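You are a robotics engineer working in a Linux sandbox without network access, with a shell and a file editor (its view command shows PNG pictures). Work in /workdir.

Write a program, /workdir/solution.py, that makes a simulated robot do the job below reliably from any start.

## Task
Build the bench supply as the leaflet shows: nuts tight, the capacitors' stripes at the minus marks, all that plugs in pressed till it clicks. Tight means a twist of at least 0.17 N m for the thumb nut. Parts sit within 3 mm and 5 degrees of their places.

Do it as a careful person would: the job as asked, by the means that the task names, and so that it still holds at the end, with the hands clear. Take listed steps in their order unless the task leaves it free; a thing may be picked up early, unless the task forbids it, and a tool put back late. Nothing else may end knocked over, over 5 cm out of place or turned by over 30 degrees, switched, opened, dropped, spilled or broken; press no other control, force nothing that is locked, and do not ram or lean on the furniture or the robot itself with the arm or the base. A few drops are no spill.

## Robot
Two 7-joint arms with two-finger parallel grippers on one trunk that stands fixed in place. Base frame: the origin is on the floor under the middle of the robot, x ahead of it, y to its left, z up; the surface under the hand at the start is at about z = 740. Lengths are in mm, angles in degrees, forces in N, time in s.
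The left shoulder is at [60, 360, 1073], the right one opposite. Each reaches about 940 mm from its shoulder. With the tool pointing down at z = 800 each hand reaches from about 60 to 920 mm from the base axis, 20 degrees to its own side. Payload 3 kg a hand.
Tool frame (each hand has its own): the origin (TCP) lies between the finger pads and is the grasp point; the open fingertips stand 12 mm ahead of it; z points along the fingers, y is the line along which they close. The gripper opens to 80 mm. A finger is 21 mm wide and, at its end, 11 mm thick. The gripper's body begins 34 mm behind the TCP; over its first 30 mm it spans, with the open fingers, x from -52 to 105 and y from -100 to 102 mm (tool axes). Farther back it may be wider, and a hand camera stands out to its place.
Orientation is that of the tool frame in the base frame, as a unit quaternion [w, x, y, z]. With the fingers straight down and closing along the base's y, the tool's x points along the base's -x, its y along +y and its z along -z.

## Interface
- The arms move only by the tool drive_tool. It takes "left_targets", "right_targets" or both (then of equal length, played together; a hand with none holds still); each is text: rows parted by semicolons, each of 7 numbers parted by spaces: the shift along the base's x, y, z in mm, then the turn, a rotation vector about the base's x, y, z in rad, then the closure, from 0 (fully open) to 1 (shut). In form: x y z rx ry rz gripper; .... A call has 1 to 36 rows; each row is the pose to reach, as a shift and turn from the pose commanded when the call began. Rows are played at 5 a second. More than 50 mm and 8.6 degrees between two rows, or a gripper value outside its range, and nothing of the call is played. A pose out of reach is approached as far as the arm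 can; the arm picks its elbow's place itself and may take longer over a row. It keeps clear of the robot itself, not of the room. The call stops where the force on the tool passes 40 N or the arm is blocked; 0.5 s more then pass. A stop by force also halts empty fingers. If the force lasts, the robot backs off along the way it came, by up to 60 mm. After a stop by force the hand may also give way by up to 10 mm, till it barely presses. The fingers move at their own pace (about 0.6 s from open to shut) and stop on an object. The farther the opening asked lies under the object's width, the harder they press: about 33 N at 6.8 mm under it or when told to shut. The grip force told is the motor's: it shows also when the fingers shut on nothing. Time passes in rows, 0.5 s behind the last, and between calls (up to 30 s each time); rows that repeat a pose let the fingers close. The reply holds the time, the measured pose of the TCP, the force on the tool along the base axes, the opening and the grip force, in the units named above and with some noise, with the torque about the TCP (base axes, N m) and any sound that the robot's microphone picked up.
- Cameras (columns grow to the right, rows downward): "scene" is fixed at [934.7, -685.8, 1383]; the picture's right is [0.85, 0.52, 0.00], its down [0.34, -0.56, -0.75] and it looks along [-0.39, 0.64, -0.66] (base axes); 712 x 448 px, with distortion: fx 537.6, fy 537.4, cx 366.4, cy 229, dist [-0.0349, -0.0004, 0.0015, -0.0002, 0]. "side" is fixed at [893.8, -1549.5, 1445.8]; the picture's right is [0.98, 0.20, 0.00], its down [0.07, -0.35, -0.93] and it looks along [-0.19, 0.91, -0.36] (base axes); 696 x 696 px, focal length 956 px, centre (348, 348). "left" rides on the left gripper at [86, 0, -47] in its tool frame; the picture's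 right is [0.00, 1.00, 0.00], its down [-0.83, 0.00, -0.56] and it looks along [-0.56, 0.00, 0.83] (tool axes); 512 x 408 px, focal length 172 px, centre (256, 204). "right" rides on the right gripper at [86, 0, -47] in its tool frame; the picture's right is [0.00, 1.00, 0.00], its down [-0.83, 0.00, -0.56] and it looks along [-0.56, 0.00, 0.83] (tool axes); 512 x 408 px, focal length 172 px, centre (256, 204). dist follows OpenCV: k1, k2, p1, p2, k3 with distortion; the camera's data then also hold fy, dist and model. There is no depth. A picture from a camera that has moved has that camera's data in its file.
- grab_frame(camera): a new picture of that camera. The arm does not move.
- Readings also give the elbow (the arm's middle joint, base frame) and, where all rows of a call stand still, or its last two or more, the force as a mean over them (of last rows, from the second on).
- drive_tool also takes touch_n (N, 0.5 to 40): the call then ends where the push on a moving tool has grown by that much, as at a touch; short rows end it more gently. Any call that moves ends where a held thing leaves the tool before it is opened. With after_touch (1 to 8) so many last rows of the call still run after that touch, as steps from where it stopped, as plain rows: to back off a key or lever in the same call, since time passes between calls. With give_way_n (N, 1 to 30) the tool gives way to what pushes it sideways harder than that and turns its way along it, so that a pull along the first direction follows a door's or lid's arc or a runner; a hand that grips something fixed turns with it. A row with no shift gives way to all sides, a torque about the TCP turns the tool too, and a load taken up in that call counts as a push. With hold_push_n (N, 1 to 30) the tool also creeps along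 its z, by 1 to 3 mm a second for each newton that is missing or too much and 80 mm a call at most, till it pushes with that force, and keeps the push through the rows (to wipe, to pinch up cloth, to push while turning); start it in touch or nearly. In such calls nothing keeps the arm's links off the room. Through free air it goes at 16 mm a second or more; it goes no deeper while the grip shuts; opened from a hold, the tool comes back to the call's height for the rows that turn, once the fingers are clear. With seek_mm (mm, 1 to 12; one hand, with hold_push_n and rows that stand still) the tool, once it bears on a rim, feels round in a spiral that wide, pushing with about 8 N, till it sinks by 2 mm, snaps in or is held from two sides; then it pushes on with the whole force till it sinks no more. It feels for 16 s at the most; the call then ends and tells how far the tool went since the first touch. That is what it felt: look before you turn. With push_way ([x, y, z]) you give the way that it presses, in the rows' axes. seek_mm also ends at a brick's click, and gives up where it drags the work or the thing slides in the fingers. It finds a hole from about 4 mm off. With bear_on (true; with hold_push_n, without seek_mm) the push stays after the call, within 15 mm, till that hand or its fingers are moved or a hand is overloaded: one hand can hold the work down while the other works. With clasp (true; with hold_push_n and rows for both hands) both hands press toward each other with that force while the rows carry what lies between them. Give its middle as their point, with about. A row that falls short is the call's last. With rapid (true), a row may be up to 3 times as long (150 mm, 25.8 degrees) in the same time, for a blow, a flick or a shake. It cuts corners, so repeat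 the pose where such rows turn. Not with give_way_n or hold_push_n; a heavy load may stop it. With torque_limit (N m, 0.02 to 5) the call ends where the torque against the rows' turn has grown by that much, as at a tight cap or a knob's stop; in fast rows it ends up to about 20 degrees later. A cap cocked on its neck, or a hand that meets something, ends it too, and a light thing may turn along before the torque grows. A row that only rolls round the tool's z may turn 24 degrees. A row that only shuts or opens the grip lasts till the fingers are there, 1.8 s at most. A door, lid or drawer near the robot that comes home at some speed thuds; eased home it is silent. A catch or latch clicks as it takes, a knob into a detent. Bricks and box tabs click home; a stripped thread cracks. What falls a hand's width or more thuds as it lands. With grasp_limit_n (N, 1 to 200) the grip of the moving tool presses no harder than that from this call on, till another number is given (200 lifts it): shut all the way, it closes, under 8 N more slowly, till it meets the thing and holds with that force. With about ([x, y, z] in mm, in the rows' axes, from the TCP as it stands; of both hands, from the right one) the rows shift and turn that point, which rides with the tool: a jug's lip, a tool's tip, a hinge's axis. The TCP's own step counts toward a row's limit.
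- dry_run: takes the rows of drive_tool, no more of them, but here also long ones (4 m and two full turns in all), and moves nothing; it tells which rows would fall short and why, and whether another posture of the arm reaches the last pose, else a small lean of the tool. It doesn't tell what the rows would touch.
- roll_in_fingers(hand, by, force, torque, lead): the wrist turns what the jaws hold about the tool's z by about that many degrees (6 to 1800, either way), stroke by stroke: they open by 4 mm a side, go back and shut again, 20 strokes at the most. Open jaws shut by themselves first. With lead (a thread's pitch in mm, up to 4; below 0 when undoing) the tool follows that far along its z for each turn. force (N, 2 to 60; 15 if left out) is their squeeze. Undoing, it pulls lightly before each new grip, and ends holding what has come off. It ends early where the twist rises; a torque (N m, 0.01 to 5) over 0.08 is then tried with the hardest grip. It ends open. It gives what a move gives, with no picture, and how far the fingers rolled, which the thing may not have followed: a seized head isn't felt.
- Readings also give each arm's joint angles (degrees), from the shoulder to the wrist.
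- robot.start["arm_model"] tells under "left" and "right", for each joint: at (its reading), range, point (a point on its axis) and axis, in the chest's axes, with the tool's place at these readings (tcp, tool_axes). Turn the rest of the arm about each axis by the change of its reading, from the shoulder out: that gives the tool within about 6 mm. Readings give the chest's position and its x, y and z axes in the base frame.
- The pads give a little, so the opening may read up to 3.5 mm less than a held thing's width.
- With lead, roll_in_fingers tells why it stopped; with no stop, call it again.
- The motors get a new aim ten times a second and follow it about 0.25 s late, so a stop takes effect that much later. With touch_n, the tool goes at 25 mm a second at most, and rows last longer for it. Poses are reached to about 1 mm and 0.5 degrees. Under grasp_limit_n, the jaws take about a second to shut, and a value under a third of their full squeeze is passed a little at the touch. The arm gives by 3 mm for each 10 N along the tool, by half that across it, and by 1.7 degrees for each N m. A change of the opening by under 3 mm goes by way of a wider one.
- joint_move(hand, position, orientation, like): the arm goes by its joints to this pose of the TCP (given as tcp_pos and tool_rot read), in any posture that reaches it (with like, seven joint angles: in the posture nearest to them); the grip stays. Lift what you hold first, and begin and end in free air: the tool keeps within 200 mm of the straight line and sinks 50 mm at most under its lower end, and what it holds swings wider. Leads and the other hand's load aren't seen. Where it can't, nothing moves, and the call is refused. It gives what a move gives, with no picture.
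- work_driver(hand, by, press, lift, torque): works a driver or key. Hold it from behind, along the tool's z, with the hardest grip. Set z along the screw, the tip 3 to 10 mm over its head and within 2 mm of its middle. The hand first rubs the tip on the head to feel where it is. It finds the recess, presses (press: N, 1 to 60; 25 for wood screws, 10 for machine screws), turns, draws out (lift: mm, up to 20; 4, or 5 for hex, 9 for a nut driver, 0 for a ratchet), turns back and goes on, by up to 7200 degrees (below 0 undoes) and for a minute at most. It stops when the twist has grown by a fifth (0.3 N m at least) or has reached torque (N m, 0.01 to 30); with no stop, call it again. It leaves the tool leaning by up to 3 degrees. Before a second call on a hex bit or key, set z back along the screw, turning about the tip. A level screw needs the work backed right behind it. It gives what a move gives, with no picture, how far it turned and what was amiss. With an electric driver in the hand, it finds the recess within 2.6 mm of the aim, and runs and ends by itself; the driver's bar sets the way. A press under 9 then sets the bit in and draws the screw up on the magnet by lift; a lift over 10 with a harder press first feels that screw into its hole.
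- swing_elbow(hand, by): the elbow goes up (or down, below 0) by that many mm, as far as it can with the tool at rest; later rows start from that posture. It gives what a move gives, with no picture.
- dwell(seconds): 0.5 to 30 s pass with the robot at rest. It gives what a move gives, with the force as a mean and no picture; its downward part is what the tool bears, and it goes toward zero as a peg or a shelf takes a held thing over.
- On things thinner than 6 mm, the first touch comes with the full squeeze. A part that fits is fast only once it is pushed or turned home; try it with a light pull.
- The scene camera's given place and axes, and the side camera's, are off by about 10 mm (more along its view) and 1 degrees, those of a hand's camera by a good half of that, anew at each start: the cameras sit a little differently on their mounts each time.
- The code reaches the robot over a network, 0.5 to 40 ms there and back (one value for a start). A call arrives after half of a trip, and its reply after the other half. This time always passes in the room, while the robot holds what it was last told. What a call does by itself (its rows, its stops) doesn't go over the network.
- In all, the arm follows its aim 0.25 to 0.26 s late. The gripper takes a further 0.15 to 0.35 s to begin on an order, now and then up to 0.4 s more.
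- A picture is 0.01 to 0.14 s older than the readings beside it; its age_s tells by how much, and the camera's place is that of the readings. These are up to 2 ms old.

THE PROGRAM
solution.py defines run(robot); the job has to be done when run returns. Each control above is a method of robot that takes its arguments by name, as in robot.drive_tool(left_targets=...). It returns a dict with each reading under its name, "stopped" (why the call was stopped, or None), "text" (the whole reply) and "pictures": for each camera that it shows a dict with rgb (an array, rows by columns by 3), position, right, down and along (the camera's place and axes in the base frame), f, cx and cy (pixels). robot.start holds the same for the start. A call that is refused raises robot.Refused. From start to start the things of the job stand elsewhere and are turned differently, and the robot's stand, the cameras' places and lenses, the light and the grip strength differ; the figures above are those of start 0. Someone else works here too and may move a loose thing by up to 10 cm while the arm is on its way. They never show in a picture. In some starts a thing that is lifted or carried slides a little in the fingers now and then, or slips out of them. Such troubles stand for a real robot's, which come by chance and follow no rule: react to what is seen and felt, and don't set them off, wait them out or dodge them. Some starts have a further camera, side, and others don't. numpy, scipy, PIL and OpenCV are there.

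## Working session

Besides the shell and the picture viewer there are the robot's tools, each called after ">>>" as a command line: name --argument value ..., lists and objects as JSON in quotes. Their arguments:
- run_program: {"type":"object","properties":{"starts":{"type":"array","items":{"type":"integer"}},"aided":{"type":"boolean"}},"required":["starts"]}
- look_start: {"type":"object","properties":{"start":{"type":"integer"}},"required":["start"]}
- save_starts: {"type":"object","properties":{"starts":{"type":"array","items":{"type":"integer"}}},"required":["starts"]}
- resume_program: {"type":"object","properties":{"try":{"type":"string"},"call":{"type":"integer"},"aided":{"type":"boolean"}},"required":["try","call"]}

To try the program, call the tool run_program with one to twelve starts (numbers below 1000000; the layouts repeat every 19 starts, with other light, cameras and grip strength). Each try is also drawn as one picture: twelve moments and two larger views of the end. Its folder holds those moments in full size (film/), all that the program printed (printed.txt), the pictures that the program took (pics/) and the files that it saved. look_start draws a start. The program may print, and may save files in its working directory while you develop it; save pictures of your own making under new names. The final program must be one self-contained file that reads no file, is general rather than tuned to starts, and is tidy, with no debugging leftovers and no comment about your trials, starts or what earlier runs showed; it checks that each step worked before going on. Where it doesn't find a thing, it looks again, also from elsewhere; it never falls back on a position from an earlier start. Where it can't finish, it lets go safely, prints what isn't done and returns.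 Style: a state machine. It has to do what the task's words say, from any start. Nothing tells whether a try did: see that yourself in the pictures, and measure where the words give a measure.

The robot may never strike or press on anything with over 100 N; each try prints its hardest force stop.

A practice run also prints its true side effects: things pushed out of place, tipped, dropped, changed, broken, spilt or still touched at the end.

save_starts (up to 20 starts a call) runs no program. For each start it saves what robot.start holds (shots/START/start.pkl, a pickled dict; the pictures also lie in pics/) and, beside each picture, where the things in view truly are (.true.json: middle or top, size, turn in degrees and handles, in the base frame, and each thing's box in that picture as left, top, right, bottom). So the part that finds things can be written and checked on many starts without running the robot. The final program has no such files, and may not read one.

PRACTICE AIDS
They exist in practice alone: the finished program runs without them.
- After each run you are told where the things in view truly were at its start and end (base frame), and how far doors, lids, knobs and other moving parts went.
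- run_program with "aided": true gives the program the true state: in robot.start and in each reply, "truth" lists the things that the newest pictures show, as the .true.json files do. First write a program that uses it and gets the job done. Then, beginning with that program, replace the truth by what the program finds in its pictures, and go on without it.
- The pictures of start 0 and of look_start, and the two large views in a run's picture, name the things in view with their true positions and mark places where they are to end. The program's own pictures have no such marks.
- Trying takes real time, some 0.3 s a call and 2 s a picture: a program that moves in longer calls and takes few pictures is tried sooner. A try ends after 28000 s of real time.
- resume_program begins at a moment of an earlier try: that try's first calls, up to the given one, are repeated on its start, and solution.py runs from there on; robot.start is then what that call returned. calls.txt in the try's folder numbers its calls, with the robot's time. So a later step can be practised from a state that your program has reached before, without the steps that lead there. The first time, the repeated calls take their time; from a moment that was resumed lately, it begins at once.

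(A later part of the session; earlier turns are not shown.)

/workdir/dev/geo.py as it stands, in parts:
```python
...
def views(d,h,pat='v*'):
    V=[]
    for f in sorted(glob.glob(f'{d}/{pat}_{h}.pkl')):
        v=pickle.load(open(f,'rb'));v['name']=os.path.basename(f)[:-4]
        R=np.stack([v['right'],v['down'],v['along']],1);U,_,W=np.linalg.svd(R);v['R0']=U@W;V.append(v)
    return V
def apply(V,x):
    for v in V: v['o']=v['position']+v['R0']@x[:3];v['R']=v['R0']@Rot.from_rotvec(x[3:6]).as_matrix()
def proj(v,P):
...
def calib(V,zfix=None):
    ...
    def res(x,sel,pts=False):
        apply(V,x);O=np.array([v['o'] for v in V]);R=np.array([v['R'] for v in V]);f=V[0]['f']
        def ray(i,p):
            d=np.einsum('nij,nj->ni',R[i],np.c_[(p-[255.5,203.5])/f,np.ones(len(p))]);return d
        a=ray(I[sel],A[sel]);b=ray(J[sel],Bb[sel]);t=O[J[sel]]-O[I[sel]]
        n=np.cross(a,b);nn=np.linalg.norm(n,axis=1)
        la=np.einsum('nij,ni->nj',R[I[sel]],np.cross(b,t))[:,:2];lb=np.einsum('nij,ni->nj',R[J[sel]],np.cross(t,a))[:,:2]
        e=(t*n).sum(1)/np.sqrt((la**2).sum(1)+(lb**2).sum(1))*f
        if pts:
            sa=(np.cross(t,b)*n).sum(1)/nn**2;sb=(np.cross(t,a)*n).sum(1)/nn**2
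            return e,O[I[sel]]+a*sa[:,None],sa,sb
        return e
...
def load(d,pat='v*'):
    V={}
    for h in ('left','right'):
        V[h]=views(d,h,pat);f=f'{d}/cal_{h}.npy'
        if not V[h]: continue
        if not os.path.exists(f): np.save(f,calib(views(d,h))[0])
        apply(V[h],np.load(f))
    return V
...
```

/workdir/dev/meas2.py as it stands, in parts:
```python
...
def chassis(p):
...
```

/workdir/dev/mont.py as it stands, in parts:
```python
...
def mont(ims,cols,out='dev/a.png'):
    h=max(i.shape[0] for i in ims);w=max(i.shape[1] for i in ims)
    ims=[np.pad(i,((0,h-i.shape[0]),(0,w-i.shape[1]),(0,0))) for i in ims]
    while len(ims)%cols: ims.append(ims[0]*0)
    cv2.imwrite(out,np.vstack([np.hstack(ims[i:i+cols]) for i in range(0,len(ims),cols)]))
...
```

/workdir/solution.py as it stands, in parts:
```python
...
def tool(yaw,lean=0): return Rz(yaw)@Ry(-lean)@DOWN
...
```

View /workdir/start0/pics/000_scene.png

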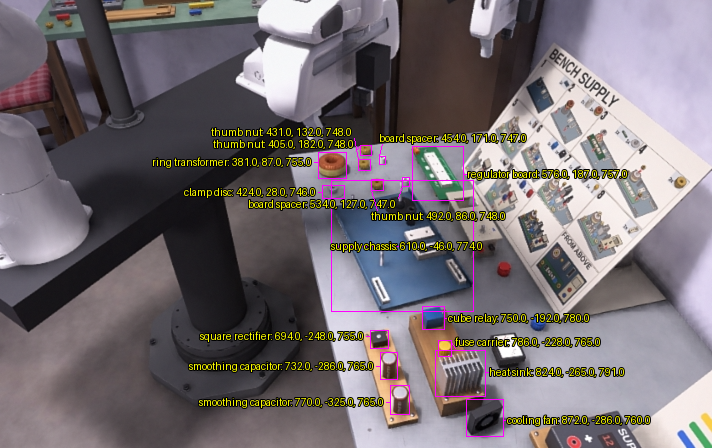

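```bash
cd /workdir && cat dev/mont.py && ls runs/007_start1 | head -80 && cat shots/0/pics/000_scene.true.json | head -60 && python3 - <<'E'
import sys;sys.path.insert(0,'dev')
from geo import *
V=load('runs/007_start1')
ims=[V['left'][i]['rgb'][::-1,::-1,::-1] for i in (0,4,14,17,21,26)]+[V['right'][i]['rgb'][::-1,::-1,::-1] for i in (0,11,13)]
mont([i.copy() for i in ims],3)
E
```

```text
import sys,pickle,cv2,numpy as np,glob
def load(f):
    return pickle.load(open(f,'rb'))
def mont(ims,cols,out='dev/a.png'):
    h=max(i.shape[0] for i in ims);w=max(i.shape[1] for i in ims)
    ims=[np.pad(i,((0,h-i.shape[0]),(0,w-i.shape[1]),(0,0))) for i in ims]
    while len(ims)%cols: ims.append(ims[0]*0)
    cv2.imwrite(out,np.vstack([np.hstack(ims[i:i+cols]) for i in range(0,len(ims),cols)]))
if __name__=='__main__':
    cols=int(sys.argv[1]);k=float(sys.argv[2]);ims=[]
    for f in sys.argv[3:]:
        im=load(f)['rgb'][::-1,::-1,::-1].copy() if f.endswith('pkl') else cv2.imread(f)
        im=cv2.resize(im,None,fx=k,fy=k,interpolation=cv2.INTER_CUBIC)
        cv2.putText(im,f.split('/')[-1][:-4],(5,20),0,.6,(0,255,255),2);ims.append(im)
    mont(ims,cols)
cal_left.npy
cal_right.npy
calls.txt
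film
film.png
log.txt
pics
printed.txt
solution.py
v01_left.pkl
v02_left.pkl
v03_left.pkl
v04_left.pkl
v05_left.pkl
v06_left.pkl
v07_left.pkl
v08_left.pkl
v09_left.pkl
v10_left.pkl
v11_left.pkl
v12_left.pkl
v13_left.pkl
v14_left.pkl
v15_left.pkl
v16_left.pkl
v17_left.pkl
v18_left.pkl
v19_left.pkl
v20_left.pkl
v21_left.pkl
v22_left.pkl
v23_left.pkl
v24_left.pkl
v25_left.pkl
v26_left.pkl
v27_left.pkl
v28_left.pkl
v29_left.pkl
v30_left.pkl
v31_left.pkl
v32_left.pkl
v33_right.pkl
v34_right.pkl
v35_right.pkl
v36_right.pkl
v37_right.pkl
v38_right.pkl
v39_right.pkl
v40_right.pkl
v41_right.pkl
v42_right.pkl
v43_right.pkl
v44_right.pkl
v45_right.pkl
v46_right.pkl
v47_right.pkl
v48_right.pkl
v49_right.pkl
v50_right.pkl
{"time_s": 0.0, "things": [{"name": "supply chassis", "centre": [610.0, -46.0, 774.0], "size": [270.0, 160.0, 69.0], "yaw": -40.0, "tilt": 0, "foot_top_z": [740.0, 809.0], "box": [331, 180, 473, 311]}, {"name": "ring transformer", "centre": [381.0, 87.0, 755.0], "size": [58.0, 58.0, 30.0], "yaw": -45.0, "tilt": 0, "foot_top_z": [740.0, 770.0], "box": [318, 152, 346, 178]}, {"name": "clamp disc", "centre": [424.0, 28.0, 746.0], "size": [44.0, 44.0, 12.0], "yaw": -45.0, "tilt": 0, "foot_top_z": [740.0, 752.0], "box": [322, 185, 344, 198]}, {"name": "board spacer", "centre": [454.0, 171.0, 747.0], "size": [14.0, 14.0, 14.0], "yaw": -76.0, "tilt": 0, "foot_top_z": [740.0, 754.0], "box": [379, 156, 385, 164]}, {"name": "board spacer", "centre": [534.0, 127.0, 747.0], "size": [14.0, 14.0, 14.0], "yaw": -34.0, "tilt": 0, "foot_top_z": [740.0, 754.0], "box": [402, 177, 409, 186]}, {"name": "regulator board", "centre": [576.0, 187.0, 757.0], "size": [186.0, 56.0, 11.0], "yaw": -45.0, "tilt": 0, "foot_top_z": [752.0, 763.0], "box": [412, 146, 463, 200]}, {"name": "cooling fan",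 "centre": [872.0, -286.0, 760.0], "size": [12.0, 41.0, 41.0], "yaw": -34.0, "tilt": 0, "foot_top_z": [740.0, 781.0], "box": [466, 399, 503, 436]}, {"name": "thumb nut", "centre": [405.0, 182.0, 748.0], "size": [24.0, 24.0, 16.0], "yaw": -55.0, "tilt": 0, "foot_top_z": [740.0, 756.0], "box": [360, 145, 371, 155]}, {"name": "thumb nut", "centre": [431.0, 132.0, 748.0], "size": [24.0, 24.0, 16.0], "yaw": -25.0, "tilt": 0, "foot_top_z": [740.0, 756.0], "box": [358, 159, 370, 170]}, {"name": "thumb nut", "centre": [492.0, 86.0, 748.0], "size": [24.0, 24.0, 16.0], "yaw": -31.0, "tilt": 0, "foot_top_z": [740.0, 756.0], "box": [371, 179, 383, 190]}, {"name": "smoothing capacitor", "centre": [732.0, -286.0, 765.0], "size": [22.0, 22.0, 42.0], "yaw": -45.0, "tilt": 0, "foot_top_z": [744.0, 786.0], "box": [380, 352, 397, 379]}, {"name": "smoothing capacitor", "centre": [770.0, -325.0, 765.0], "size": [22.0, 22.0, 42.0], "yaw": -45.0, "tilt": 0, "foot_top_z": [744.0, 786.0], "box": [390, 385, 409, 414]}, {"name": "square rectifier", "centre": [694.0, -248.0, 755.0], "size": [20.0, 22.0, 20.0], "yaw": -45.0, "tilt": 0, "foot_top_z": [744.0, 765.0], "box": [370, 330, 388, 348]}, {"name": "cube relay", "centre": [750.0, -192.0, 780.0], "size": [20.0, 26.0, 28.0], "yaw": -45.0, "tilt": 0, "foot_top_z": [765.0, 794.0], "box": [422, 306, 444, 329]}, {"name": "fuse carrier", "centre": [786.0, -228.0, 765.0], "size": [17.0, 17.0, 40.0], "yaw": -45.0, "tilt": 0, "foot_top_z": [745.0, 785.0], "box": [438, 340, 451, 356]}, {"name": "heat sink", "centre": [824.0, -265.0, 791.0], "size": [30.0, 50.0, 52.0], "yaw": -45.0, "tilt": 0, "foot_top_z": [765.0, 817.0], "box": [435, 350, 485, 396]}]}
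```

View /workdir/dev/a.png

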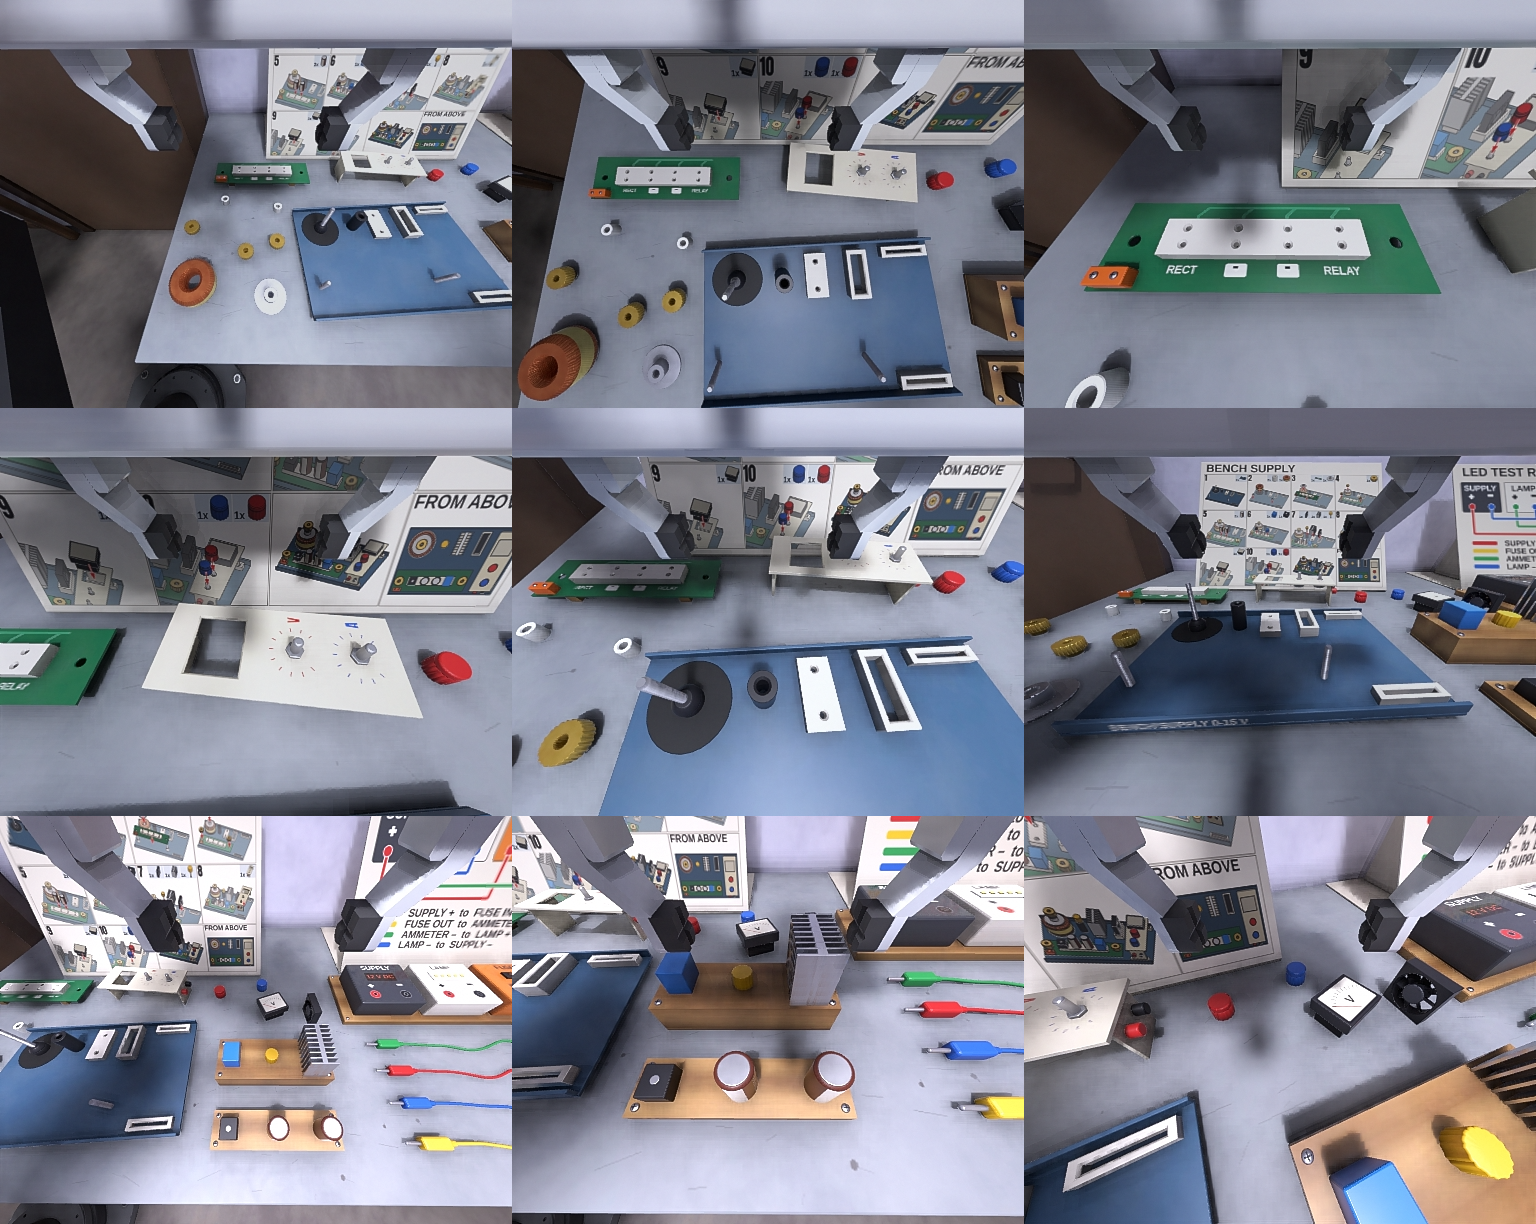

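```bash
cd /workdir && cat > dev/leaf.py <<'E'
import sys;sys.path.insert(0,'dev')
from geo import *
rng=np.random.default_rng(0)
for s in (3,4,7,8,10,13,15,17,18):
    Ps=[]
    for h in('left','right'):
        x,P=calib(views(f'runs/005_start{s}',h));Ps.append(P)
        t=P[(abs(P[:,2]-740)<4)];hh,e=np.histogram(t[:,2],np.arange(736,744.1,.5));print('  ',h,'table',len(t),np.median(t[:,2]).round(2),hh)
    P=np.vstack(Ps);Q=np.c_[(P[:,0]-P[:,1])*.7071,(P[:,0]+P[:,1])*.7071,P[:,2]-740]
    Q=Q[(Q[:,2]>15)&(Q[:,2]<300)&(Q[:,1]>560)&(Q[:,1]<900)&(Q[:,0]<850)]
    best=None
    for i in range(500):
        a=Q[rng.choice(len(Q),3,False)];A=np.c_[a[:,0]-500,a[:,2],np.ones(3)]
        c=np.linalg.lstsq(A,a[:,1],rcond=None)[0];r=abs(np.c_[Q[:,0]-500,Q[:,2],np.ones(len(Q))]@c-Q[:,1])<2
        if best is None or r.sum()>best.sum(): best=r
    q=Q[best];c=np.linalg.lstsq(np.c_[q[:,0]-500,q[:,2],np.ones(len(q))],q[:,1],rcond=None)[0]
    print(s,'leaflet',best.sum(),len(Q),c.round(3),'u',np.percentile(q[:,0],[.5,99.5]).round(),'z',np.percentile(q[:,2],[.5,99.5]).round())
E
python3 dev/leaf.py | grep -v rms
```

```text
   left table 13 740.22 [1 0 0 0 1 1 2 1 2 0 3 0 1 0 1 0]
   right table 43 740.06 [1 2 2 1 1 4 7 3 5 5 4 2 1 1 2 2]
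3 leaflet 361 543 [1.0000e-02 5.8700e-01 5.9866e+02] u [265. 661.] z [ 16. 134.]
   left table 18 739.31 [0 1 1 0 2 1 6 1 0 1 0 1 3 0 1 0]
   right table 30 740.68 [0 0 1 1 0 1 2 1 7 3 4 3 0 2 5 0]
4 leaflet 287 428 [-3.00000e-03  5.51000e-01  5.96028e+02] u [281. 665.] z [ 17. 132.]
   left table 24 740.32 [0 1 0 0 2 4 3 0 3 1 0 2 1 1 2 4]
   right table 25 741.0 [1 0 0 2 1 0 0 4 1 3 8 0 0 4 1 0]
7 leaflet 501 690 [9.00000e-03 5.73000e-01 5.90481e+02] u [367. 762.] z [ 17. 153.]
   left table 12 739.42 [0 0 0 2 1 2 1 2 2 0 0 0 0 1 1 0]
   right table 18 741.32 [0 0 1 1 0 1 0 1 0 2 7 1 0 3 1 0]
8 leaflet 302 504 [2.20000e-02 5.81000e-01 5.91706e+02] u [281. 672.] z [ 15. 140.]
   left table 19 739.51 [0 0 0 2 3 2 2 1 1 1 3 1 1 1 1 0]
   right table 26 740.92 [0 1 1 1 1 0 1 1 5 2 5 1 2 1 2 2]
10 leaflet 322 468 [-1.40000e-02  5.70000e-01  5.86317e+02] u [248. 631.] z [ 16. 138.]
   left table 17 739.81 [0 0 0 1 0 0 3 6 0 1 1 0 0 4 0 1]
   right table 15 741.55 [0 0 0 0 0 0 0 2 1 2 2 3 1 0 1 3]
13 leaflet 314 498 [-2.60000e-02  5.94000e-01  5.92627e+02] u [360. 737.] z [ 15. 147.]
   left table 25 741.98 [0 0 0 3 0 4 2 0 1 1 0 2 5 1 2 4]
   right table 22 740.55 [0 3 1 1 0 1 1 2 1 4 1 0 3 0 2 2]
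15 leaflet 303 426 [-2.00000e-03  5.72000e-01  6.01511e+02] u [354. 741.] z [ 19. 143.]
   left table 19 740.42 [0 0 0 0 0 3 4 2 1 0 1 0 2 1 0 5]
   right table 28 740.7 [0 0 1 0 1 3 1 2 4 4 4 2 0 3 0 3]
17 leaflet 283 426 [6.00000e-03 5.72000e-01 5.90856e+02] u [291. 674.] z [ 16. 144.]
   left table 7 742.27 [1 0 0 0 0 1 0 0 0 0 0 0 2 3 0 0]
   right table 22 740.32 [1 0 0 2 0 0 0 2 9 1 1 0 2 1 0 3]
18 leaflet 389 566 [1.20000e-02 5.64000e-01 5.85353e+02] u [246. 636.] z [ 17. 131.]
```

```bash
mkdir -p /workdir/src && cd /workdir
cat > src/a_geom.py <<'E'
"""Builds the bench supply: a state machine that finds, picks, sets and checks each part."""
import itertools
import math
from dataclasses import dataclass, field

import cv2
import numpy as np
from scipy.optimize import least_squares
from scipy.spatial.transform import Rotation

TABLE = 740.0
UP = np.array([0.0, 0.0, 1.0])


# ---------------------------------------------------------------- poses (4 x 4, mm, degrees)

def shift(x=0.0, y=0.0, z=0.0):
    pose = np.eye(4)
    pose[:3, 3] = x, y, z
    return pose


def spin(vector):
    pose = np.eye(4)
    pose[:3, :3] = Rotation.from_rotvec(vector).as_matrix()
    return pose


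def turn(axis, degrees):
    return spin(np.radians(degrees) * np.eye(3)["xyz".index(axis)])


def placed(x, y, z, yaw=0.0):
    return shift(x, y, z) @ turn("z", yaw)


def raised(pose, height):
    return shift(z=height) @ pose


def inverse(pose):
    back = np.eye(4)
    back[:3, :3] = pose[:3, :3].T
    back[:3, 3] = -pose[:3, 3] @ pose[:3, :3]
    return back


def carry(pose, points):
    return np.asarray(points, float) @ pose[:3, :3].T + pose[:3, 3]


def twist(start, goal):
    """The turn from start to goal, as a rotation vector in the base frame."""
    return Rotation.from_matrix(goal[:3, :3] @ start[:3, :3].T).as_rotvec()


def angle(start, goal):
    return math.degrees(np.linalg.norm(twist(start, goal)))


def distance(start, goal):
    return float(np.linalg.norm(goal[:3, 3] - start[:3, 3]))


def between(start, goal, share):
    pose = spin(twist(start, goal) * share) @ start
    pose[:3, 3] = start[:3, 3] + (goal[:3, 3] - start[:3, 3]) * share
    return pose


def yaw_of(pose):
    return math.degrees(math.atan2(pose[1, 0] - pose[0, 1], pose[0, 0] + pose[1, 1]))


def tilt_of(pose):
    return math.degrees(math.acos(np.clip(pose[2, 2], -1, 1)))


def wrap(degrees, period=360.0):
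    return (degrees + period / 2) % period - period / 2


def pointing_down(yaw, lean=0.0):
    """Fingers down and leaning ahead by lean; the camera is behind them, looking toward yaw."""
    return turn("z", yaw) @ turn("y", 180 - lean)


E
cat > src/b_shapes.py <<'E'
# ---------------------------------------------------------------- shapes

def segment(start, end, spacing=3.0):
    start, end = np.array(start, float), np.array(end, float)
    length = np.linalg.norm(end - start)
    count = int(np.clip(length / spacing, 3, 16))
    along = (np.arange(count)[:, None] + 1) / (count + 1)
    return np.hstack([start + (end - start) * along, np.tile((end - start) / length, (count, 1))])


def circle(radius, z, at=(0, 0)):
    a = np.linspace(0, 2 * np.pi, int(np.clip(radius * 3, 12, 40)), endpoint=False)
    cos, sin = np.cos(a), np.sin(a)
    return np.c_[at[0] + radius * cos, at[1] + radius * sin, 0 * a + z, -sin, cos, 0 * a]


def corners(size, at):
    return [(at[0] + i * size[0] / 2, at[1] + j * size[1] / 2)
            for i, j in ((-1, -1), (1, -1), (1, 1), (-1, 1))]


def rectangle(size, z, at=(0, 0)):
    c = corners(size, at)
    return np.vstack([segment((*c[i - 1], z), (*c[i], z)) for i in range(4)])


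class Box:
    """An upright box. Edges are rows of a point and its tangent."""

    def __init__(self, size, low, high, at=(0, 0), drawn=True):
        self.size, self.low, self.high, self.at, self.drawn = size, low, high, at, drawn
        self.middle = np.array([*at, (low + high) / 2])
        self.half = np.array([*size, high - low]) / 2
        self.lines = np.vstack([rectangle(size, low, at), rectangle(size, high, at)]
                               + [segment((*c, low), (*c, high)) for c in corners(size, at)
                                  if high - low > 5])

    def edges(self, eye):
        return self.lines

    def hides(self, points, rays, margin):
        near = (self.middle - self.half - margin - points) / rays
        far = (self.middle + self.half + margin - points) / rays
        return np.maximum(np.minimum(near, far).max(1), 0) < np.minimum(np.maximum(near, far).min(1), 1)

    def gap(self, points):
        out = np.abs(points - self.middle) - self.half
        return np.linalg.norm(np.maximum(out, 0), axis=1) + np.minimum(out.max(1), 0)

    def skin(self, spacing):
        axes = [np.linspace(-h, h, math.ceil(2 * h / spacing) + 1) for h in self.half]
        grid = np.stack(np.meshgrid(*axes), -1).reshape(-1, 3)
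        return self.middle + grid[(np.abs(grid) > self.half - 1e-6).any(1)]


class Cylinder:
    """An upright cylinder."""

    def __init__(self, radius, low, high, at=(0, 0), drawn=True):
        self.radius, self.low, self.high, self.at, self.drawn = radius, low, high, at, drawn
        self.lines = np.vstack([circle(radius, low, at), circle(radius, high, at)])

    def edges(self, eye):
        way = eye[:2] - self.at
        if self.high - self.low < 5 or np.hypot(*way) <= self.radius:
            return self.lines
        bearing, spread = math.atan2(way[1], way[0]), math.acos(self.radius / np.hypot(*way))
        sides = [self.at + self.radius * np.array([math.cos(a), math.sin(a)])
                 for a in (bearing - spread, bearing + spread)]
        return np.vstack([self.lines] + [segment((*s, self.low), (*s, self.high), 2) for s in sides])

    def hides(self, points, rays, margin):
        flat = points[:, :2] - self.at
        a, b = (rays[:, :2] ** 2).sum(1), (flat * rays[:, :2]).sum(1)
        square = b * b - a * ((flat ** 2).sum(1) - (self.radius + margin) ** 2)
        root = np.sqrt(np.maximum(square, 0))
        low = (self.low - margin - points[:, 2]) / rays[:, 2]
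        high = (self.high + margin - points[:, 2]) / rays[:, 2]
        enter = np.maximum(np.maximum((-b - root) / a, np.minimum(low, high)), 0)
        return (square > 0) & (enter < np.minimum(np.minimum((root - b) / a, np.maximum(low, high)), 1))

    def gap(self, points):
        out = np.c_[np.linalg.norm(points[:, :2] - self.at, axis=1) - self.radius,
                    np.maximum(self.low - points[:, 2], points[:, 2] - self.high)]
        return np.linalg.norm(np.maximum(out, 0), axis=1) + np.minimum(out.max(1), 0)

    def skin(self, spacing):
        heights = np.linspace(self.low, self.high, math.ceil((self.high - self.low) / spacing) + 1)
        return np.vstack([circle(self.radius, z, self.at)[:, :3] for z in heights])


def hidden(solids, points, eye, margin):
    rays = eye - points
    rays[np.abs(rays) < 1e-6] = 1e-6
    out = np.zeros(len(points), bool)
    for solid in solids:
        out |= solid.hides(points, rays, margin)
    return out


E
python3 - <<'E'
import sys;sys.path.insert(0,'/workdir/dev')
from geo import *
import os;os.chdir('/workdir')
im=cv2.imread('start0/pics/000_side.png');print(im.shape)
V=load('runs/007_start1')
a=V['left'][10]['rgb'][::-1,::-1,::-1][20:200,100:420];b=V['right'][15]['rgb'][::-1,::-1,::-1][20:200,100:420]
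mont([cv2.resize(i,None,fx=2.5,fy=2.5,interpolation=cv2.INTER_CUBIC) for i in (a,b)],2)
E
```

```text
(696, 696, 3)
```

View /workdir/dev/a.png

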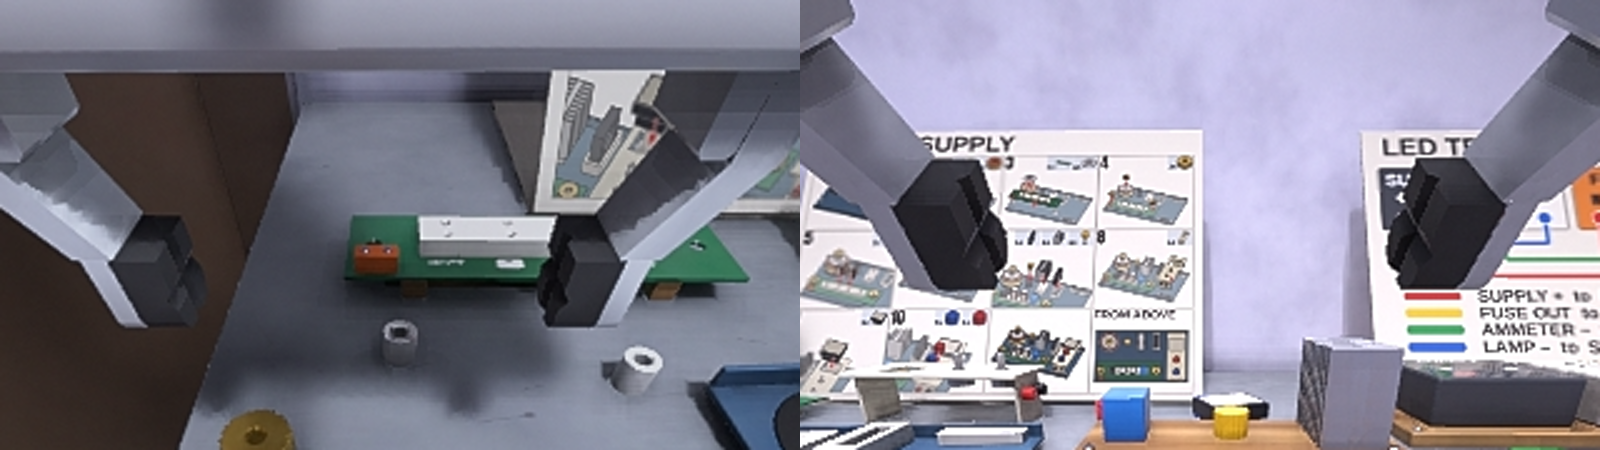

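```bash
cd /workdir && cat > src/c_parts.py <<'E'
# ---------------------------------------------------------------- the parts

@dataclass(eq=False)
class Kind:
    """A part's shape about the middle of the face it sits on; x runs along the chassis."""
    name: str
    solids: list
    marks: list = field(default_factory=list)
    period: float = 0.0

    def edges(self, eye):
        return np.vstack([s.edges(eye) for s in self.solids if s.drawn] + self.marks)


@dataclass(eq=False)
class Thing:
    kind: Kind
    pose: np.ndarray


def pins(spread, radius=1.5):
    return [Cylinder(radius, -7, 0, (0, y), drawn=False) for y in (-spread, spread)]


TALL_STUD, SHORT_STUDS = (-95, 44), ((-117, -43), (43, -43))
FUSE_HOLDER, SINK_SEAT, FAN_SLOT = (-42, 45), (-3, 45), (43, 45)
PANEL_SLOTS = ((101, -66), (101, 66))
SOCKETS = (-44.4, -14.5, 14.5, 44.4)
WINDOW, SHAFTS = (0, 34), ((0, -11.6), (0, -48.6))

CHASSIS = Kind("chassis", [
    Box((270, 154.4), 5.5, 8), Box((270, 2.8), 5.5, 16.4, (0, -78.6)), Box((270, 2.8), 5.5, 16.4, (0, 78.6)),
    Cylinder(3, 8, 68.5, TALL_STUD), *[Cylinder(2.5, 8, 40.5, at) for at in SHORT_STUDS],
    Cylinder(8.9, 8, 35.2, FUSE_HOLDER), Box((24.3, 48.3), 8, 16, SINK_SEAT),
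    Box((22.2, 52.2), 8, 20.7, FAN_SLOT), *[Box((52.3, 12.2), 8, 16, at) for at in PANEL_SLOTS]],
    [circle(30, 8.2, TALL_STUD)], 360)
BOARD = Kind("board", [
    Box((186, 56), 0, 1.6), Box((116, 22.3), 1.6, 9.6), Box((20, 9), 1.6, 10.6, (-78, -22))],
    [circle(3.5, 1.6, (x, 0)) for x in (-80, 80)]
    + [circle(2.7, 9.6, (x, y)) for x in SOCKETS for y in (-5, 5)], 360)
PANEL = Kind("panel", [
    Box((56, 143), 38.7, 41.2), *[Box((40, 2.8), 0, 38.7, (0, y)) for y in (-66, 66)],
    *[Cylinder(3, 41.2, 54, at, drawn=False) for at in SHAFTS]],
    [rectangle((36, 30), 41.2, WINDOW)], 360)
SPACER = Kind("spacer", [Cylinder(7, 0, 14)], [circle(3.4, 14)])
RING = Kind("transformer", [Cylinder(29, 6, 24), Cylinder(24, 0, 30, drawn=False)], [circle(11, 27)])
DISC = Kind("clamp disc", [Cylinder(22, 0, 2), Cylinder(8.7, 2, 12)], [circle(4, 12)])
NUT = Kind("thumb nut", [Cylinder(12, 6, 16), Cylinder(8, 0, 6, drawn=False)], [circle(3.6, 16)])
CAPACITOR = Kind("capacitor", [Cylinder(11, 0, 35), *pins(5)], [circle(8.8, 35)], 360)
RECTIFIER = Kind("rectifier", [Box((20, 22), 0, 14), *pins(5)], [], 180)
RELAY = Kind("relay", [Box((20, 26), 0, 22), *pins(5)], [], 180)
FUSE = Kind("fuse carrier", [Cylinder(8.3, 0, 13), Cylinder(4, -27, 0, drawn=False)])
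SINK = Kind("heat sink", [Box((30, 49.5), 0, 45), *pins(15)], [], 180)
FAN = Kind("fan", [Box((12, 41), 0, 41)], [], 180)
METER = Kind("meter", [Box((43, 37), 15.4, 28), Box((34, 28), 0, 15.4)], [rectangle((37, 30), 28)], 360)
RED_KNOB = Kind("red knob", [Cylinder(10, 0, 16)])
BLUE_KNOB = Kind("blue knob", [Cylinder(10, 0, 16)])


E
cat > src/d_view.py <<'E'
# ---------------------------------------------------------------- pictures

class View:
    """One picture of a hand camera, with the hand's pose and opening at that moment."""

    def __init__(self, picture, tool, opening, mount):
        self.rgb = np.ascontiguousarray(picture["rgb"])
        self.colours = self.rgb.astype(np.float32)
        self.focal = picture["f"]
        self.centre = np.array([picture["cx"], picture["cy"]]) - 0.5
        self.told = shift(*picture["position"])
        self.told[:3, :3] = Rotation.from_matrix(
            np.stack([picture["right"], picture["down"], picture["along"]], 1)).as_matrix()
        self.tool, self.opening = tool, opening
        self.remount(mount)

    def remount(self, mount):
        self.pose = self.told @ mount
        self.eye = self.pose[:3, 3]

    def project(self, points):
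        local = (points - self.eye) @ self.pose[:3, :3]
        return local[..., :2] / np.maximum(local[..., 2:], 1.0) * self.focal + self.centre

    def inside(self, pixels, border=5):
        size = np.array(self.rgb.shape[1::-1])
        return ((pixels >= border) & (pixels < size - border)).all(-1)

    def clear(self, points, things=()):
        """Which points neither the hand nor one of the things hides."""
        free = self.inside(self.project(points))
        for solids, pose in [(hand_solids(self.opening), self.tool)] + [(t.kind.solids, t.pose) for t in things]:
            back = inverse(pose)
            free &= ~hidden(solids, carry(back, points), carry(back, self.eye), 0.8)
        return free

    def sample(self, pixels, image=None):
        grid = pixels.astype(np.float32)
        return cv2.remap(self.colours if image is None else image, grid[..., 0], grid[..., 1], cv2.INTER_CUBIC)


def hand_solids(opening):
    """The fingers and the gripper's body in the tool frame."""
    solids = [Box((64, 204), -100, -34), Box((24, 36), -90, -42, (-42, 0))]
    for side in (-1, 1):
        for inner, outer, low, high, width in ((0, 11, -8, 12, 21), (2, 17, -16, -2, 21),
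                                               (4, 22, -24, -10, 21), (4, 27, -34, -20, 22)):
            solids.append(Box((width, outer - inner), low, high, (0, side * (opening + inner + outer) / 2)))
    return solids


def calibrate(views):
    """Finds how the camera really sits on its hand, from points seen in several of the views."""
    sift, found = cv2.SIFT_create(contrastThreshold=0.02, enable_precise_upscale=True), []
    mask = np.full(views[0].rgb.shape[:2], 255, np.uint8)
    mask[250:, :200] = mask[250:, 320:] = mask[350:] = 0
    for view in views:
        keys, looks = sift.detectAndCompute(cv2.cvtColor(view.rgb, cv2.COLOR_RGB2GRAY), mask)
        rays = np.c_[(np.array([k.pt for k in keys]) - view.centre) / view.focal, np.ones(len(keys))]
        found.append((rays, np.sqrt(looks / looks.sum(1, keepdims=True))))
    pairs = [(i, j, found[i][0][a.queryIdx], found[j][0][a.trainIdx])
             for i, j in itertools.combinations(range(len(views)), 2)
             for a, b in cv2.BFMatcher().knnMatch(found[i][1], found[j][1], k=2)
             if a.distance < 0.72 * b.distance]
    first, second, rays_a, rays_b = map(np.array, zip(*pairs))

    def mount_of(x):
        return shift(*x[:3]) @ spin(x[3:])

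    def misses(x):
        poses = np.array([view.told for view in views]) @ mount_of(x)
        one, two = poses[first], poses[second]
        a = np.einsum("nij,nj->ni", one[:, :3, :3], rays_a)
        b = np.einsum("nij,nj->ni", two[:, :3, :3], rays_b)
        base, normal = two[:, :3, 3] - one[:, :3, 3], np.cross(a, b)
        lines = np.c_[np.einsum("nij,ni->nj", one[:, :3, :2], np.cross(b, base)),
                      np.einsum("nij,ni->nj", two[:, :3, :2], np.cross(base, a))]
        depths = [(np.cross(base, ray) * normal).sum(1) / ((normal ** 2).sum(1) + 1e-12) for ray in (b, a)]
        error = (base * normal).sum(1) / (np.linalg.norm(lines, axis=1) + 1e-9) * views[0].focal
        return error, (np.minimum(*depths) > 40) & (depths[0] < 1500), one[:, :3, 3] + a * depths[0][:, None]

    x, scale = np.zeros(6), np.array([6, 6, 6, 0.02, 0.02, 0.02])
    for limit in (8, 3, 1.5, 0.8, 0.6):
        error, ahead, points = misses(x)
        good = ahead & (np.abs(error) < limit)
        x = least_squares(lambda x: np.r_[misses(x)[0][good], 0.2 * x / scale], x,
                          loss="soft_l1", f_scale=limit / 4, x_scale=scale).x
    return mount_of(x), points[good]


def edge_pixels(view, kind, pose, others):
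    """The model's edge points that this view shows: points, pixels and normals in the picture."""
    eye = carry(inverse(pose), view.eye)
    edges = kind.edges(eye)
    edges = edges[~hidden(kind.solids, edges[:, :3], eye, -0.25)]
    points = carry(pose, edges[:, :3])
    pixels = view.project(points)
    tangents = view.project(carry(pose, edges[:, :3] + 0.1 * edges[:, 3:])) - pixels
    lengths = np.linalg.norm(tangents, axis=1)
    keep = view.clear(points, others) & (lengths > 0.015)
    normals = tangents[keep][:, ::-1] * (1, -1) / lengths[keep, None]
    return edges[keep, :3], pixels[keep], normals


def nearest_edges(view, pixels, normals, reach):
    """How far along each normal the picture has an edge, and how strong it is."""
    steps = np.arange(-reach - 1.5, reach + 1.6, 0.5)
    lines = pixels[:, None] + steps[None, :, None] * normals[:, None]
    across = (normals[:, ::-1] * (-1, 1))[:, None]
    profile = sum(view.sample(lines + k * across) for k in (-1, 0, 1)) / 3
    slope = np.linalg.norm(profile[:, 3:] - profile[:, :-3], axis=2)
    offsets = (steps[3:] + steps[:-3]) / 2
    peaks = (slope[:, 1:-1] >= slope[:, 2:]) & (slope[:, 1:-1] >= slope[:, :-2])
    best = (np.sqrt(slope[:, 1:-1]) * peaks * np.exp(-0.5 * (offsets[1:-1] / reach) ** 2)).argmax(1) + 1
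    rows = np.arange(len(pixels))
    before, top, after = (slope[rows, best + k] for k in (-1, 0, 1))
    fine = np.clip(0.25 * (before - after) / np.minimum(before - 2 * top + after, -1e-6), -0.5, 0.5)
    return offsets[best] + fine, top * peaks[rows, best - 1]


STANDING = (20, 20, 0.01, 0.01, 0.01, 20)


def fit(kind, pose, views, others=(), freedom=STANDING, axes=None, reaches=(4, 3, 2, 1.5, 1.5, 1.5)):
    """Moves the model till its edges lie on those of the views.

    freedom tells how far it may shift along and turn about the given axes (mm, degrees).
    Returns the pose and the share of its edges that the views bear out.
    """
    axes = shift(*pose[:3, 3]) if axes is None else axes
    local, x = inverse(axes) @ pose, np.zeros(6)
    prior = np.diag(0.5 / np.square(freedom))

    def pose_at(x):
        return axes @ shift(*x[:3]) @ spin(np.radians(x[3:])) @ local

    for reach in reaches:
        pose, nudged = pose_at(x), [pose_at(x + 0.01 * unit) for unit in np.eye(6)]
        slopes, errors, strengths = [], [], []
        for view in views:
            points, pixels, normals = edge_pixels(view, kind, pose, others)
            if len(points) < 5:
                continue
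            error, strength = nearest_edges(view, pixels, normals, reach)
            slopes.append(np.array([((view.project(carry(p, points)) - pixels) * normals).sum(1) / 0.01
                                    for p in nudged]).T)
            errors.append(error)
            strengths.append(strength)
        if not errors:
            return pose, 0.0
        slope, error = np.vstack(slopes), np.concatenate(errors)
        trust, step = np.clip((np.concatenate(strengths) - 8) / 25, 0, 1), np.zeros(6)
        for _ in range(6):
            weight = trust / (1 + ((error - slope @ step) / (0.3 * reach)) ** 2) ** 2
            step = np.linalg.solve(slope.T @ (slope * weight[:, None]) + prior,
                                   slope.T @ (weight * error) - prior @ x)
        x += step
    return pose_at(x), float(np.mean((np.abs(error - slope @ step) < 0.8) & (trust > 0.1)))


E
cat > src/e_arm.py <<'E'
# ---------------------------------------------------------------- an arm

CAMERA = np.array([86.0, 0.0, -47.0])
FINGERTIP = 12.0
MOST_ROWS = 36


class Arm:
    """One arm with its hand and camera. Every move is worked out from the measured pose."""

    def __init__(self, robot, side):
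        self.robot, self.side = robot, side
        self.mount = np.eye(4)
        self.shoulder = np.array([60.0, 360.0 if side == "left" else -360.0, 1073.0])
        self.read(robot.start)
        self.closure = float(np.clip(1 - self.opening / 80, 0, 1))

    def read(self, reply):
        w, x, y, z = reply[self.side + "_tool_rot"]
        self.pose = shift(*reply[self.side + "_tcp_pos"])
        self.pose[:3, :3] = Rotation.from_quat([x, y, z, w]).as_matrix()
        self.opening = reply[self.side + "_opening"]
        self.force = np.array(reply[self.side + "_wrist_force"])
        self.joints = np.array(reply[self.side + "_joint angles"])
        self.text, self.stopped = reply.get("text", ""), reply.get("stopped")

    def spare_reach(self, pose):
        """How much farther the arm could stretch at this pose of the tool."""
        way = pose[:3, 3] - 207 * pose[:3, 2] - self.shoulder
        along = way @ pose[:3, 2]
        return 719 - math.hypot(np.linalg.norm(way - along * pose[:3, 2]) - 88, along)

    def drive(self, poses, **options):
        """Plays the poses as rows; tells whether they ran to their end."""
        for first in range(0, len(poses), MOST_ROWS):
            rows = [[*(pose[:3, 3] - self.pose[:3, 3]), *twist(self.pose, pose), self.closure]
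                    for pose in poses[first:first + MOST_ROWS]]
            text = "; ".join(" ".join(f"{value:.4f}" for value in row) for row in rows)
            self.read(self.robot.drive_tool(**{self.side + "_targets": text}, **options))
            if self.stopped or "out of reach" in self.text:
                return False
        return True

    def glide(self, *goals, stride=30.0, **options):
        """Goes through the goals in straight lines, easing in and out of each."""
        poses, start = [], self.pose
        for goal in goals:
            count = math.ceil(1.5 * max(distance(start, goal) / stride, angle(start, goal) / 7.5, 0.1))
            shares = np.arange(1, count + 1) / count
            poses += [between(start, goal, s * s * (3 - 2 * s)) for s in shares]
            start = goal
        return self.drive(poses, **options)

    def set_opening(self, opening):
        self.closure = float(np.clip(1 - opening / 80, 0, 1))
        self.drive([self.pose] * 2)

    def look(self):
        picture = self.robot.grab_frame(camera=self.side)["pictures"][self.side]
        return View(picture, self.pose, self.opening, self.mount)


E
cat > dev/hook.py <<'E'
import pickle, time, os
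def log(*a): print(*a,file=open('log.txt','a'))
def fmt(T): return '[%.1f %.1f %.1f | yaw %.1f tilt %.1f]'%(T[0,3],T[1,3],T[2,3]-TABLE,yaw_of(T if T[2,2]>0 else T@turn('y',180)),tilt_of(T if T[2,2]>0 else T@turn('y',180)))
import re
class Spy:
    def __init__(s,r): s.r=r;s.start=r.start;s.Refused=r.Refused;s.n=0;s.truth=r.start.get('truth')
    def __getattr__(s,k):
        f=getattr(s.r,k)
        def g(**kw):
            rep=f(**kw)
            if k!='dry_run': s.n+=1
            if rep.get('truth'): s.truth=rep['truth']
            if k=='grab_frame': return rep
            h=kw.get('hand') or ('left' if 'left_targets' in kw else 'right' if 'right_targets' in kw else None)
            o={a:b for a,b in kw.items() if not a.endswith('targets') and a!='hand'}
            ex=[l for l in rep['text'].split('\n') if not re.match(r'(time|left|right|chest)[ _:]',l)]
            rows=kw.get(f'{h}_targets','').split(';')
            if h and 'time' in rep:
                p=rep[h+'_tcp_pos'];log('   #%d t=%.0f %s %s n=%d last=%s %s -> %.1f %.1f %.1f F%s M%s op %.1f g %.0f %s'%(s.n,rep['time'],k[:5],h[0],len(rows),[round(float(v),1) for v in rows[-1].split()[:3]],o or '',p[0],p[1],p[2]-TABLE,rep[h+'_wrist_force'],rep[h+'_moment'],rep[h+'_opening'],rep[h+'_grasp_force'],' / '.join(ex)))
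            else: log('   #%d'%s.n,k,o,' / '.join(ex))
            return rep
        return g
_look=Arm.look;_cnt=[0]
def _look2(self):
    v=_look(self);_cnt[0]+=1;v.name='w%03d_%s'%(_cnt[0],self.side)
    pickle.dump(dict(rgb=v.rgb,told=v.told,tool=v.tool,opening=v.opening,pose=v.pose,f=v.focal),open(v.name+'.pkl','wb'));log('   look',v.name);return v
Arm.look=_look2
def overlay(v,things,name=None,others=(),k=4):
    px=np.vstack([edge_pixels(v,t.kind,t.pose,[o for o in list(things)+list(others) if o is not t])[1] for t in things])
    if not len(px): return
    lo=np.maximum(px.min(0)-14,0).astype(int);hi=(px.max(0)+14).astype(int);k=min(500/(hi-lo)[0],400/(hi-lo)[1])
    im=cv2.resize(v.rgb[lo[1]:hi[1],lo[0]:hi[0],::-1],None,fx=k,fy=k,interpolation=cv2.INTER_CUBIC)
    for a in px: cv2.circle(im,tuple(((a-lo+.5)*k-.5).round().astype(int).tolist()),1,(255,0,255),-1)
    im=im[::-1,::-1].copy()
    if name: cv2.putText(im,name,(3,14),0,.5,(0,255,255),1);cv2.imwrite('o_%s.png'%name,im)
    return im
def B(u,w,z): return np.array([(u+w)*.70711,(w-u)*.70711,z])
E
cat > dev/x1.py <<'E'
LV=[(260,290,1000,0,0),(230,300,890,0,0),(280,420,900,0,0),(330,300,930,0,25),(400,470,960,0,-25),(470,440,930,0,0),(470,300,930,0,0),(330,380,930,-90,0),(330,480,930,-120,0),(200,400,930,-60,0)]
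RV=[(700,300,1000,0,0),(720,250,920,0,0),(690,390,930,0,8),(640,300,950,0,25),(540,400,960,0,-15),(500,330,930,0,0),(600,330,930,60,0),(660,430,930,-90,0),(660,470,930,-130,0),(700,430,930,-50,15)]
PARK={'left':shift(350,400,1050)@pointing_down(0),'right':shift(500,-450,1050)@pointing_down(0)}
def campose(u,w,z,yaw,lean=0):
    R=pointing_down(45+yaw,lean);return shift(*(B(u,w,z)-R[:3,:3]@CAMERA))@R
def run(robot):
    robot=Spy(robot);L=Arm(robot,'left');R=Arm(robot,'right');S={}
    R.glide(PARK['right'],stride=45)
    for a,VV in((L,LV),(R,RV)):
        V=[]
        for c in VV: a.glide(campose(*c),stride=45);V.append(a.look())
        a.mount,pts=calibrate(V)
        for v in V: v.remount(a.mount)
        S[a.side]=(a.mount,[v.name for v in V],pts);a.glide(PARK[a.side],stride=45)
    S['truth']=robot.truth
    pickle.dump(S,open('state.pkl','wb'));log('SURVEY DONE')
    for a in (L,R):
        T=shift(*B(480,270,800))@pointing_down(45)
        a.glide(raised(T,100),T);a.set_opening(0);a.look()
        a.glide(raised(T,-42));a.look()
        for i in range(2):
            a.glide(raised(a.pose,-12),touch_n=3,stride=2);a.look();a.glide(raised(a.pose,5))
        a.glide(raised(T,100));a.set_opening(80)
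        if a is L:
            T=shift(*B(420,600,850))@pointing_down(45,30);a.set_opening(0);a.glide(raised(T,50),T);a.look()
            a.glide(shift(*B(0,70,0))@T,touch_n=3,stride=4);log('leaflet',fmt(a.pose),(a.pose[0,3]+a.pose[1,3])*.7071);a.look();a.glide(T,raised(T,80));a.set_opening(80)
        a.glide(PARK[a.side],stride=45)
E
cat > dev/mk.py <<'E'
import sys,glob
s=''.join(open(f).read() for f in sorted(glob.glob('/workdir/src/*.py')))
for a in sys.argv[1:]: s+='\n'+open(f'/workdir/dev/{a}.py').read()
open('/workdir/solution.py','w').write(s.rstrip()+'\n')
E
python3 dev/mk.py hook x1 && python3 -c "
import solution as s,numpy as np
print(s.pointing_down(0).round(2));print(s.pointing_down(0,30).round(2))"; head -5 runs/007_start1/calls.txt | cut -c1-200
```

```text
[[-1.  0.  0.  0.]
 [ 0.  1.  0.  0.]
 [-0.  0. -1.  0.]
 [ 0.  0.  0.  1.]]
[[-0.87  0.    0.5   0.  ]
 [ 0.    1.    0.    0.  ]
 [-0.5   0.   -0.87  0.  ]
 [ 0.    0.    0.    1.  ]]
1 2.0 s drive_tool
2 4.0 s drive_tool
3 4.0 s grab_frame
4 5.5 s drive_tool
5 5.5 s grab_frame
```

>>> run_program --starts '[1]' --aided true

```text
start 1: the program ran to its end; ended at 119 s after 78 calls; force stops 0; side effects: none; picture: runs/008_start1/film.png
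truly, at the start (base frame, mm): supply chassis middle [598.0, -62.0, 774.0], turned -41.0 degrees; ring transformer middle [364.0, 108.0, 755.0], turned -37.0 degrees; clamp disc middle [427.0, 25.0, 746.0], turned -43.0 degrees; board spacer middle [538.0, 110.0, 747.0], turned -71.0 degrees; board spacer middle [482.0, 188.0, 747.0], turned -8.0 degrees; regulator board middle [576.0, 187.0, 757.0], turned -45.0 degrees; cooling fan middle [901.0, -216.0, 760.0], turned -39.0 degrees; thumb nut middle [408.0, 182.0, 748.0], turned -34.0 degrees; thumb nut middle [443.0, 91.0, 748.0], turned -37.0 degrees; thumb nut middle [488.0, 68.0, 748.0], turned -52.0 degrees; smoothing capacitor middle [732.0, -286.0, 765.0], turned -45.0 degrees; smoothing capacitor middle [770.0, -325.0, 765.0], turned -45.0 degrees; square rectifier middle [694.0, -248.0, 755.0], turned -45.0 degrees; cube relay middle [750.0, -192.0, 780.0], turned -45.0 degrees; fuse carrier middle [786.0, -228.0, 765.0], turned -45.0 degrees; heat sink middle [824.0, -265.0, 791.0], turned -45.0 degrees
truly, at the end (base frame, mm): supply chassis middle [598.0, -62.0, 774.0], turned -41.0 degrees; ring transformer middle [364.0, 108.0, 755.0], turned -37.0 degrees; clamp disc middle [427.0, 25.0, 746.0], turned -43.0 degrees; board spacer middle [538.0, 110.0, 747.0], turned -71.0 degrees; board spacer middle [482.0, 188.0, 747.0], turned -8.0 degrees; regulator board middle [576.0, 187.0, 757.0], turned -45.0 degrees; cooling fan middle [901.0, -216.0, 760.0], turned -39.0 degrees; thumb nut middle [408.0, 182.0, 748.0], turned -34.0 degrees; thumb nut middle [443.0, 91.0, 748.0], turned -37.0 degrees; thumb nut middle [488.0, 68.0, 748.0], turned -52.0 degrees; smoothing capacitor middle [732.0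, -286.0, 765.0], turned -45.0 degrees; smoothing capacitor middle [770.0, -325.0, 765.0], turned -45.0 degrees; square rectifier middle [694.0, -248.0, 755.0], turned -45.0 degrees; cube relay middle [750.0, -192.0, 780.0], turned -45.0 degrees; fuse carrier middle [786.0, -228.0, 765.0], turned -45.0 degrees; heat sink middle [824.0, -265.0, 791.0], turned -45.0 degrees
```

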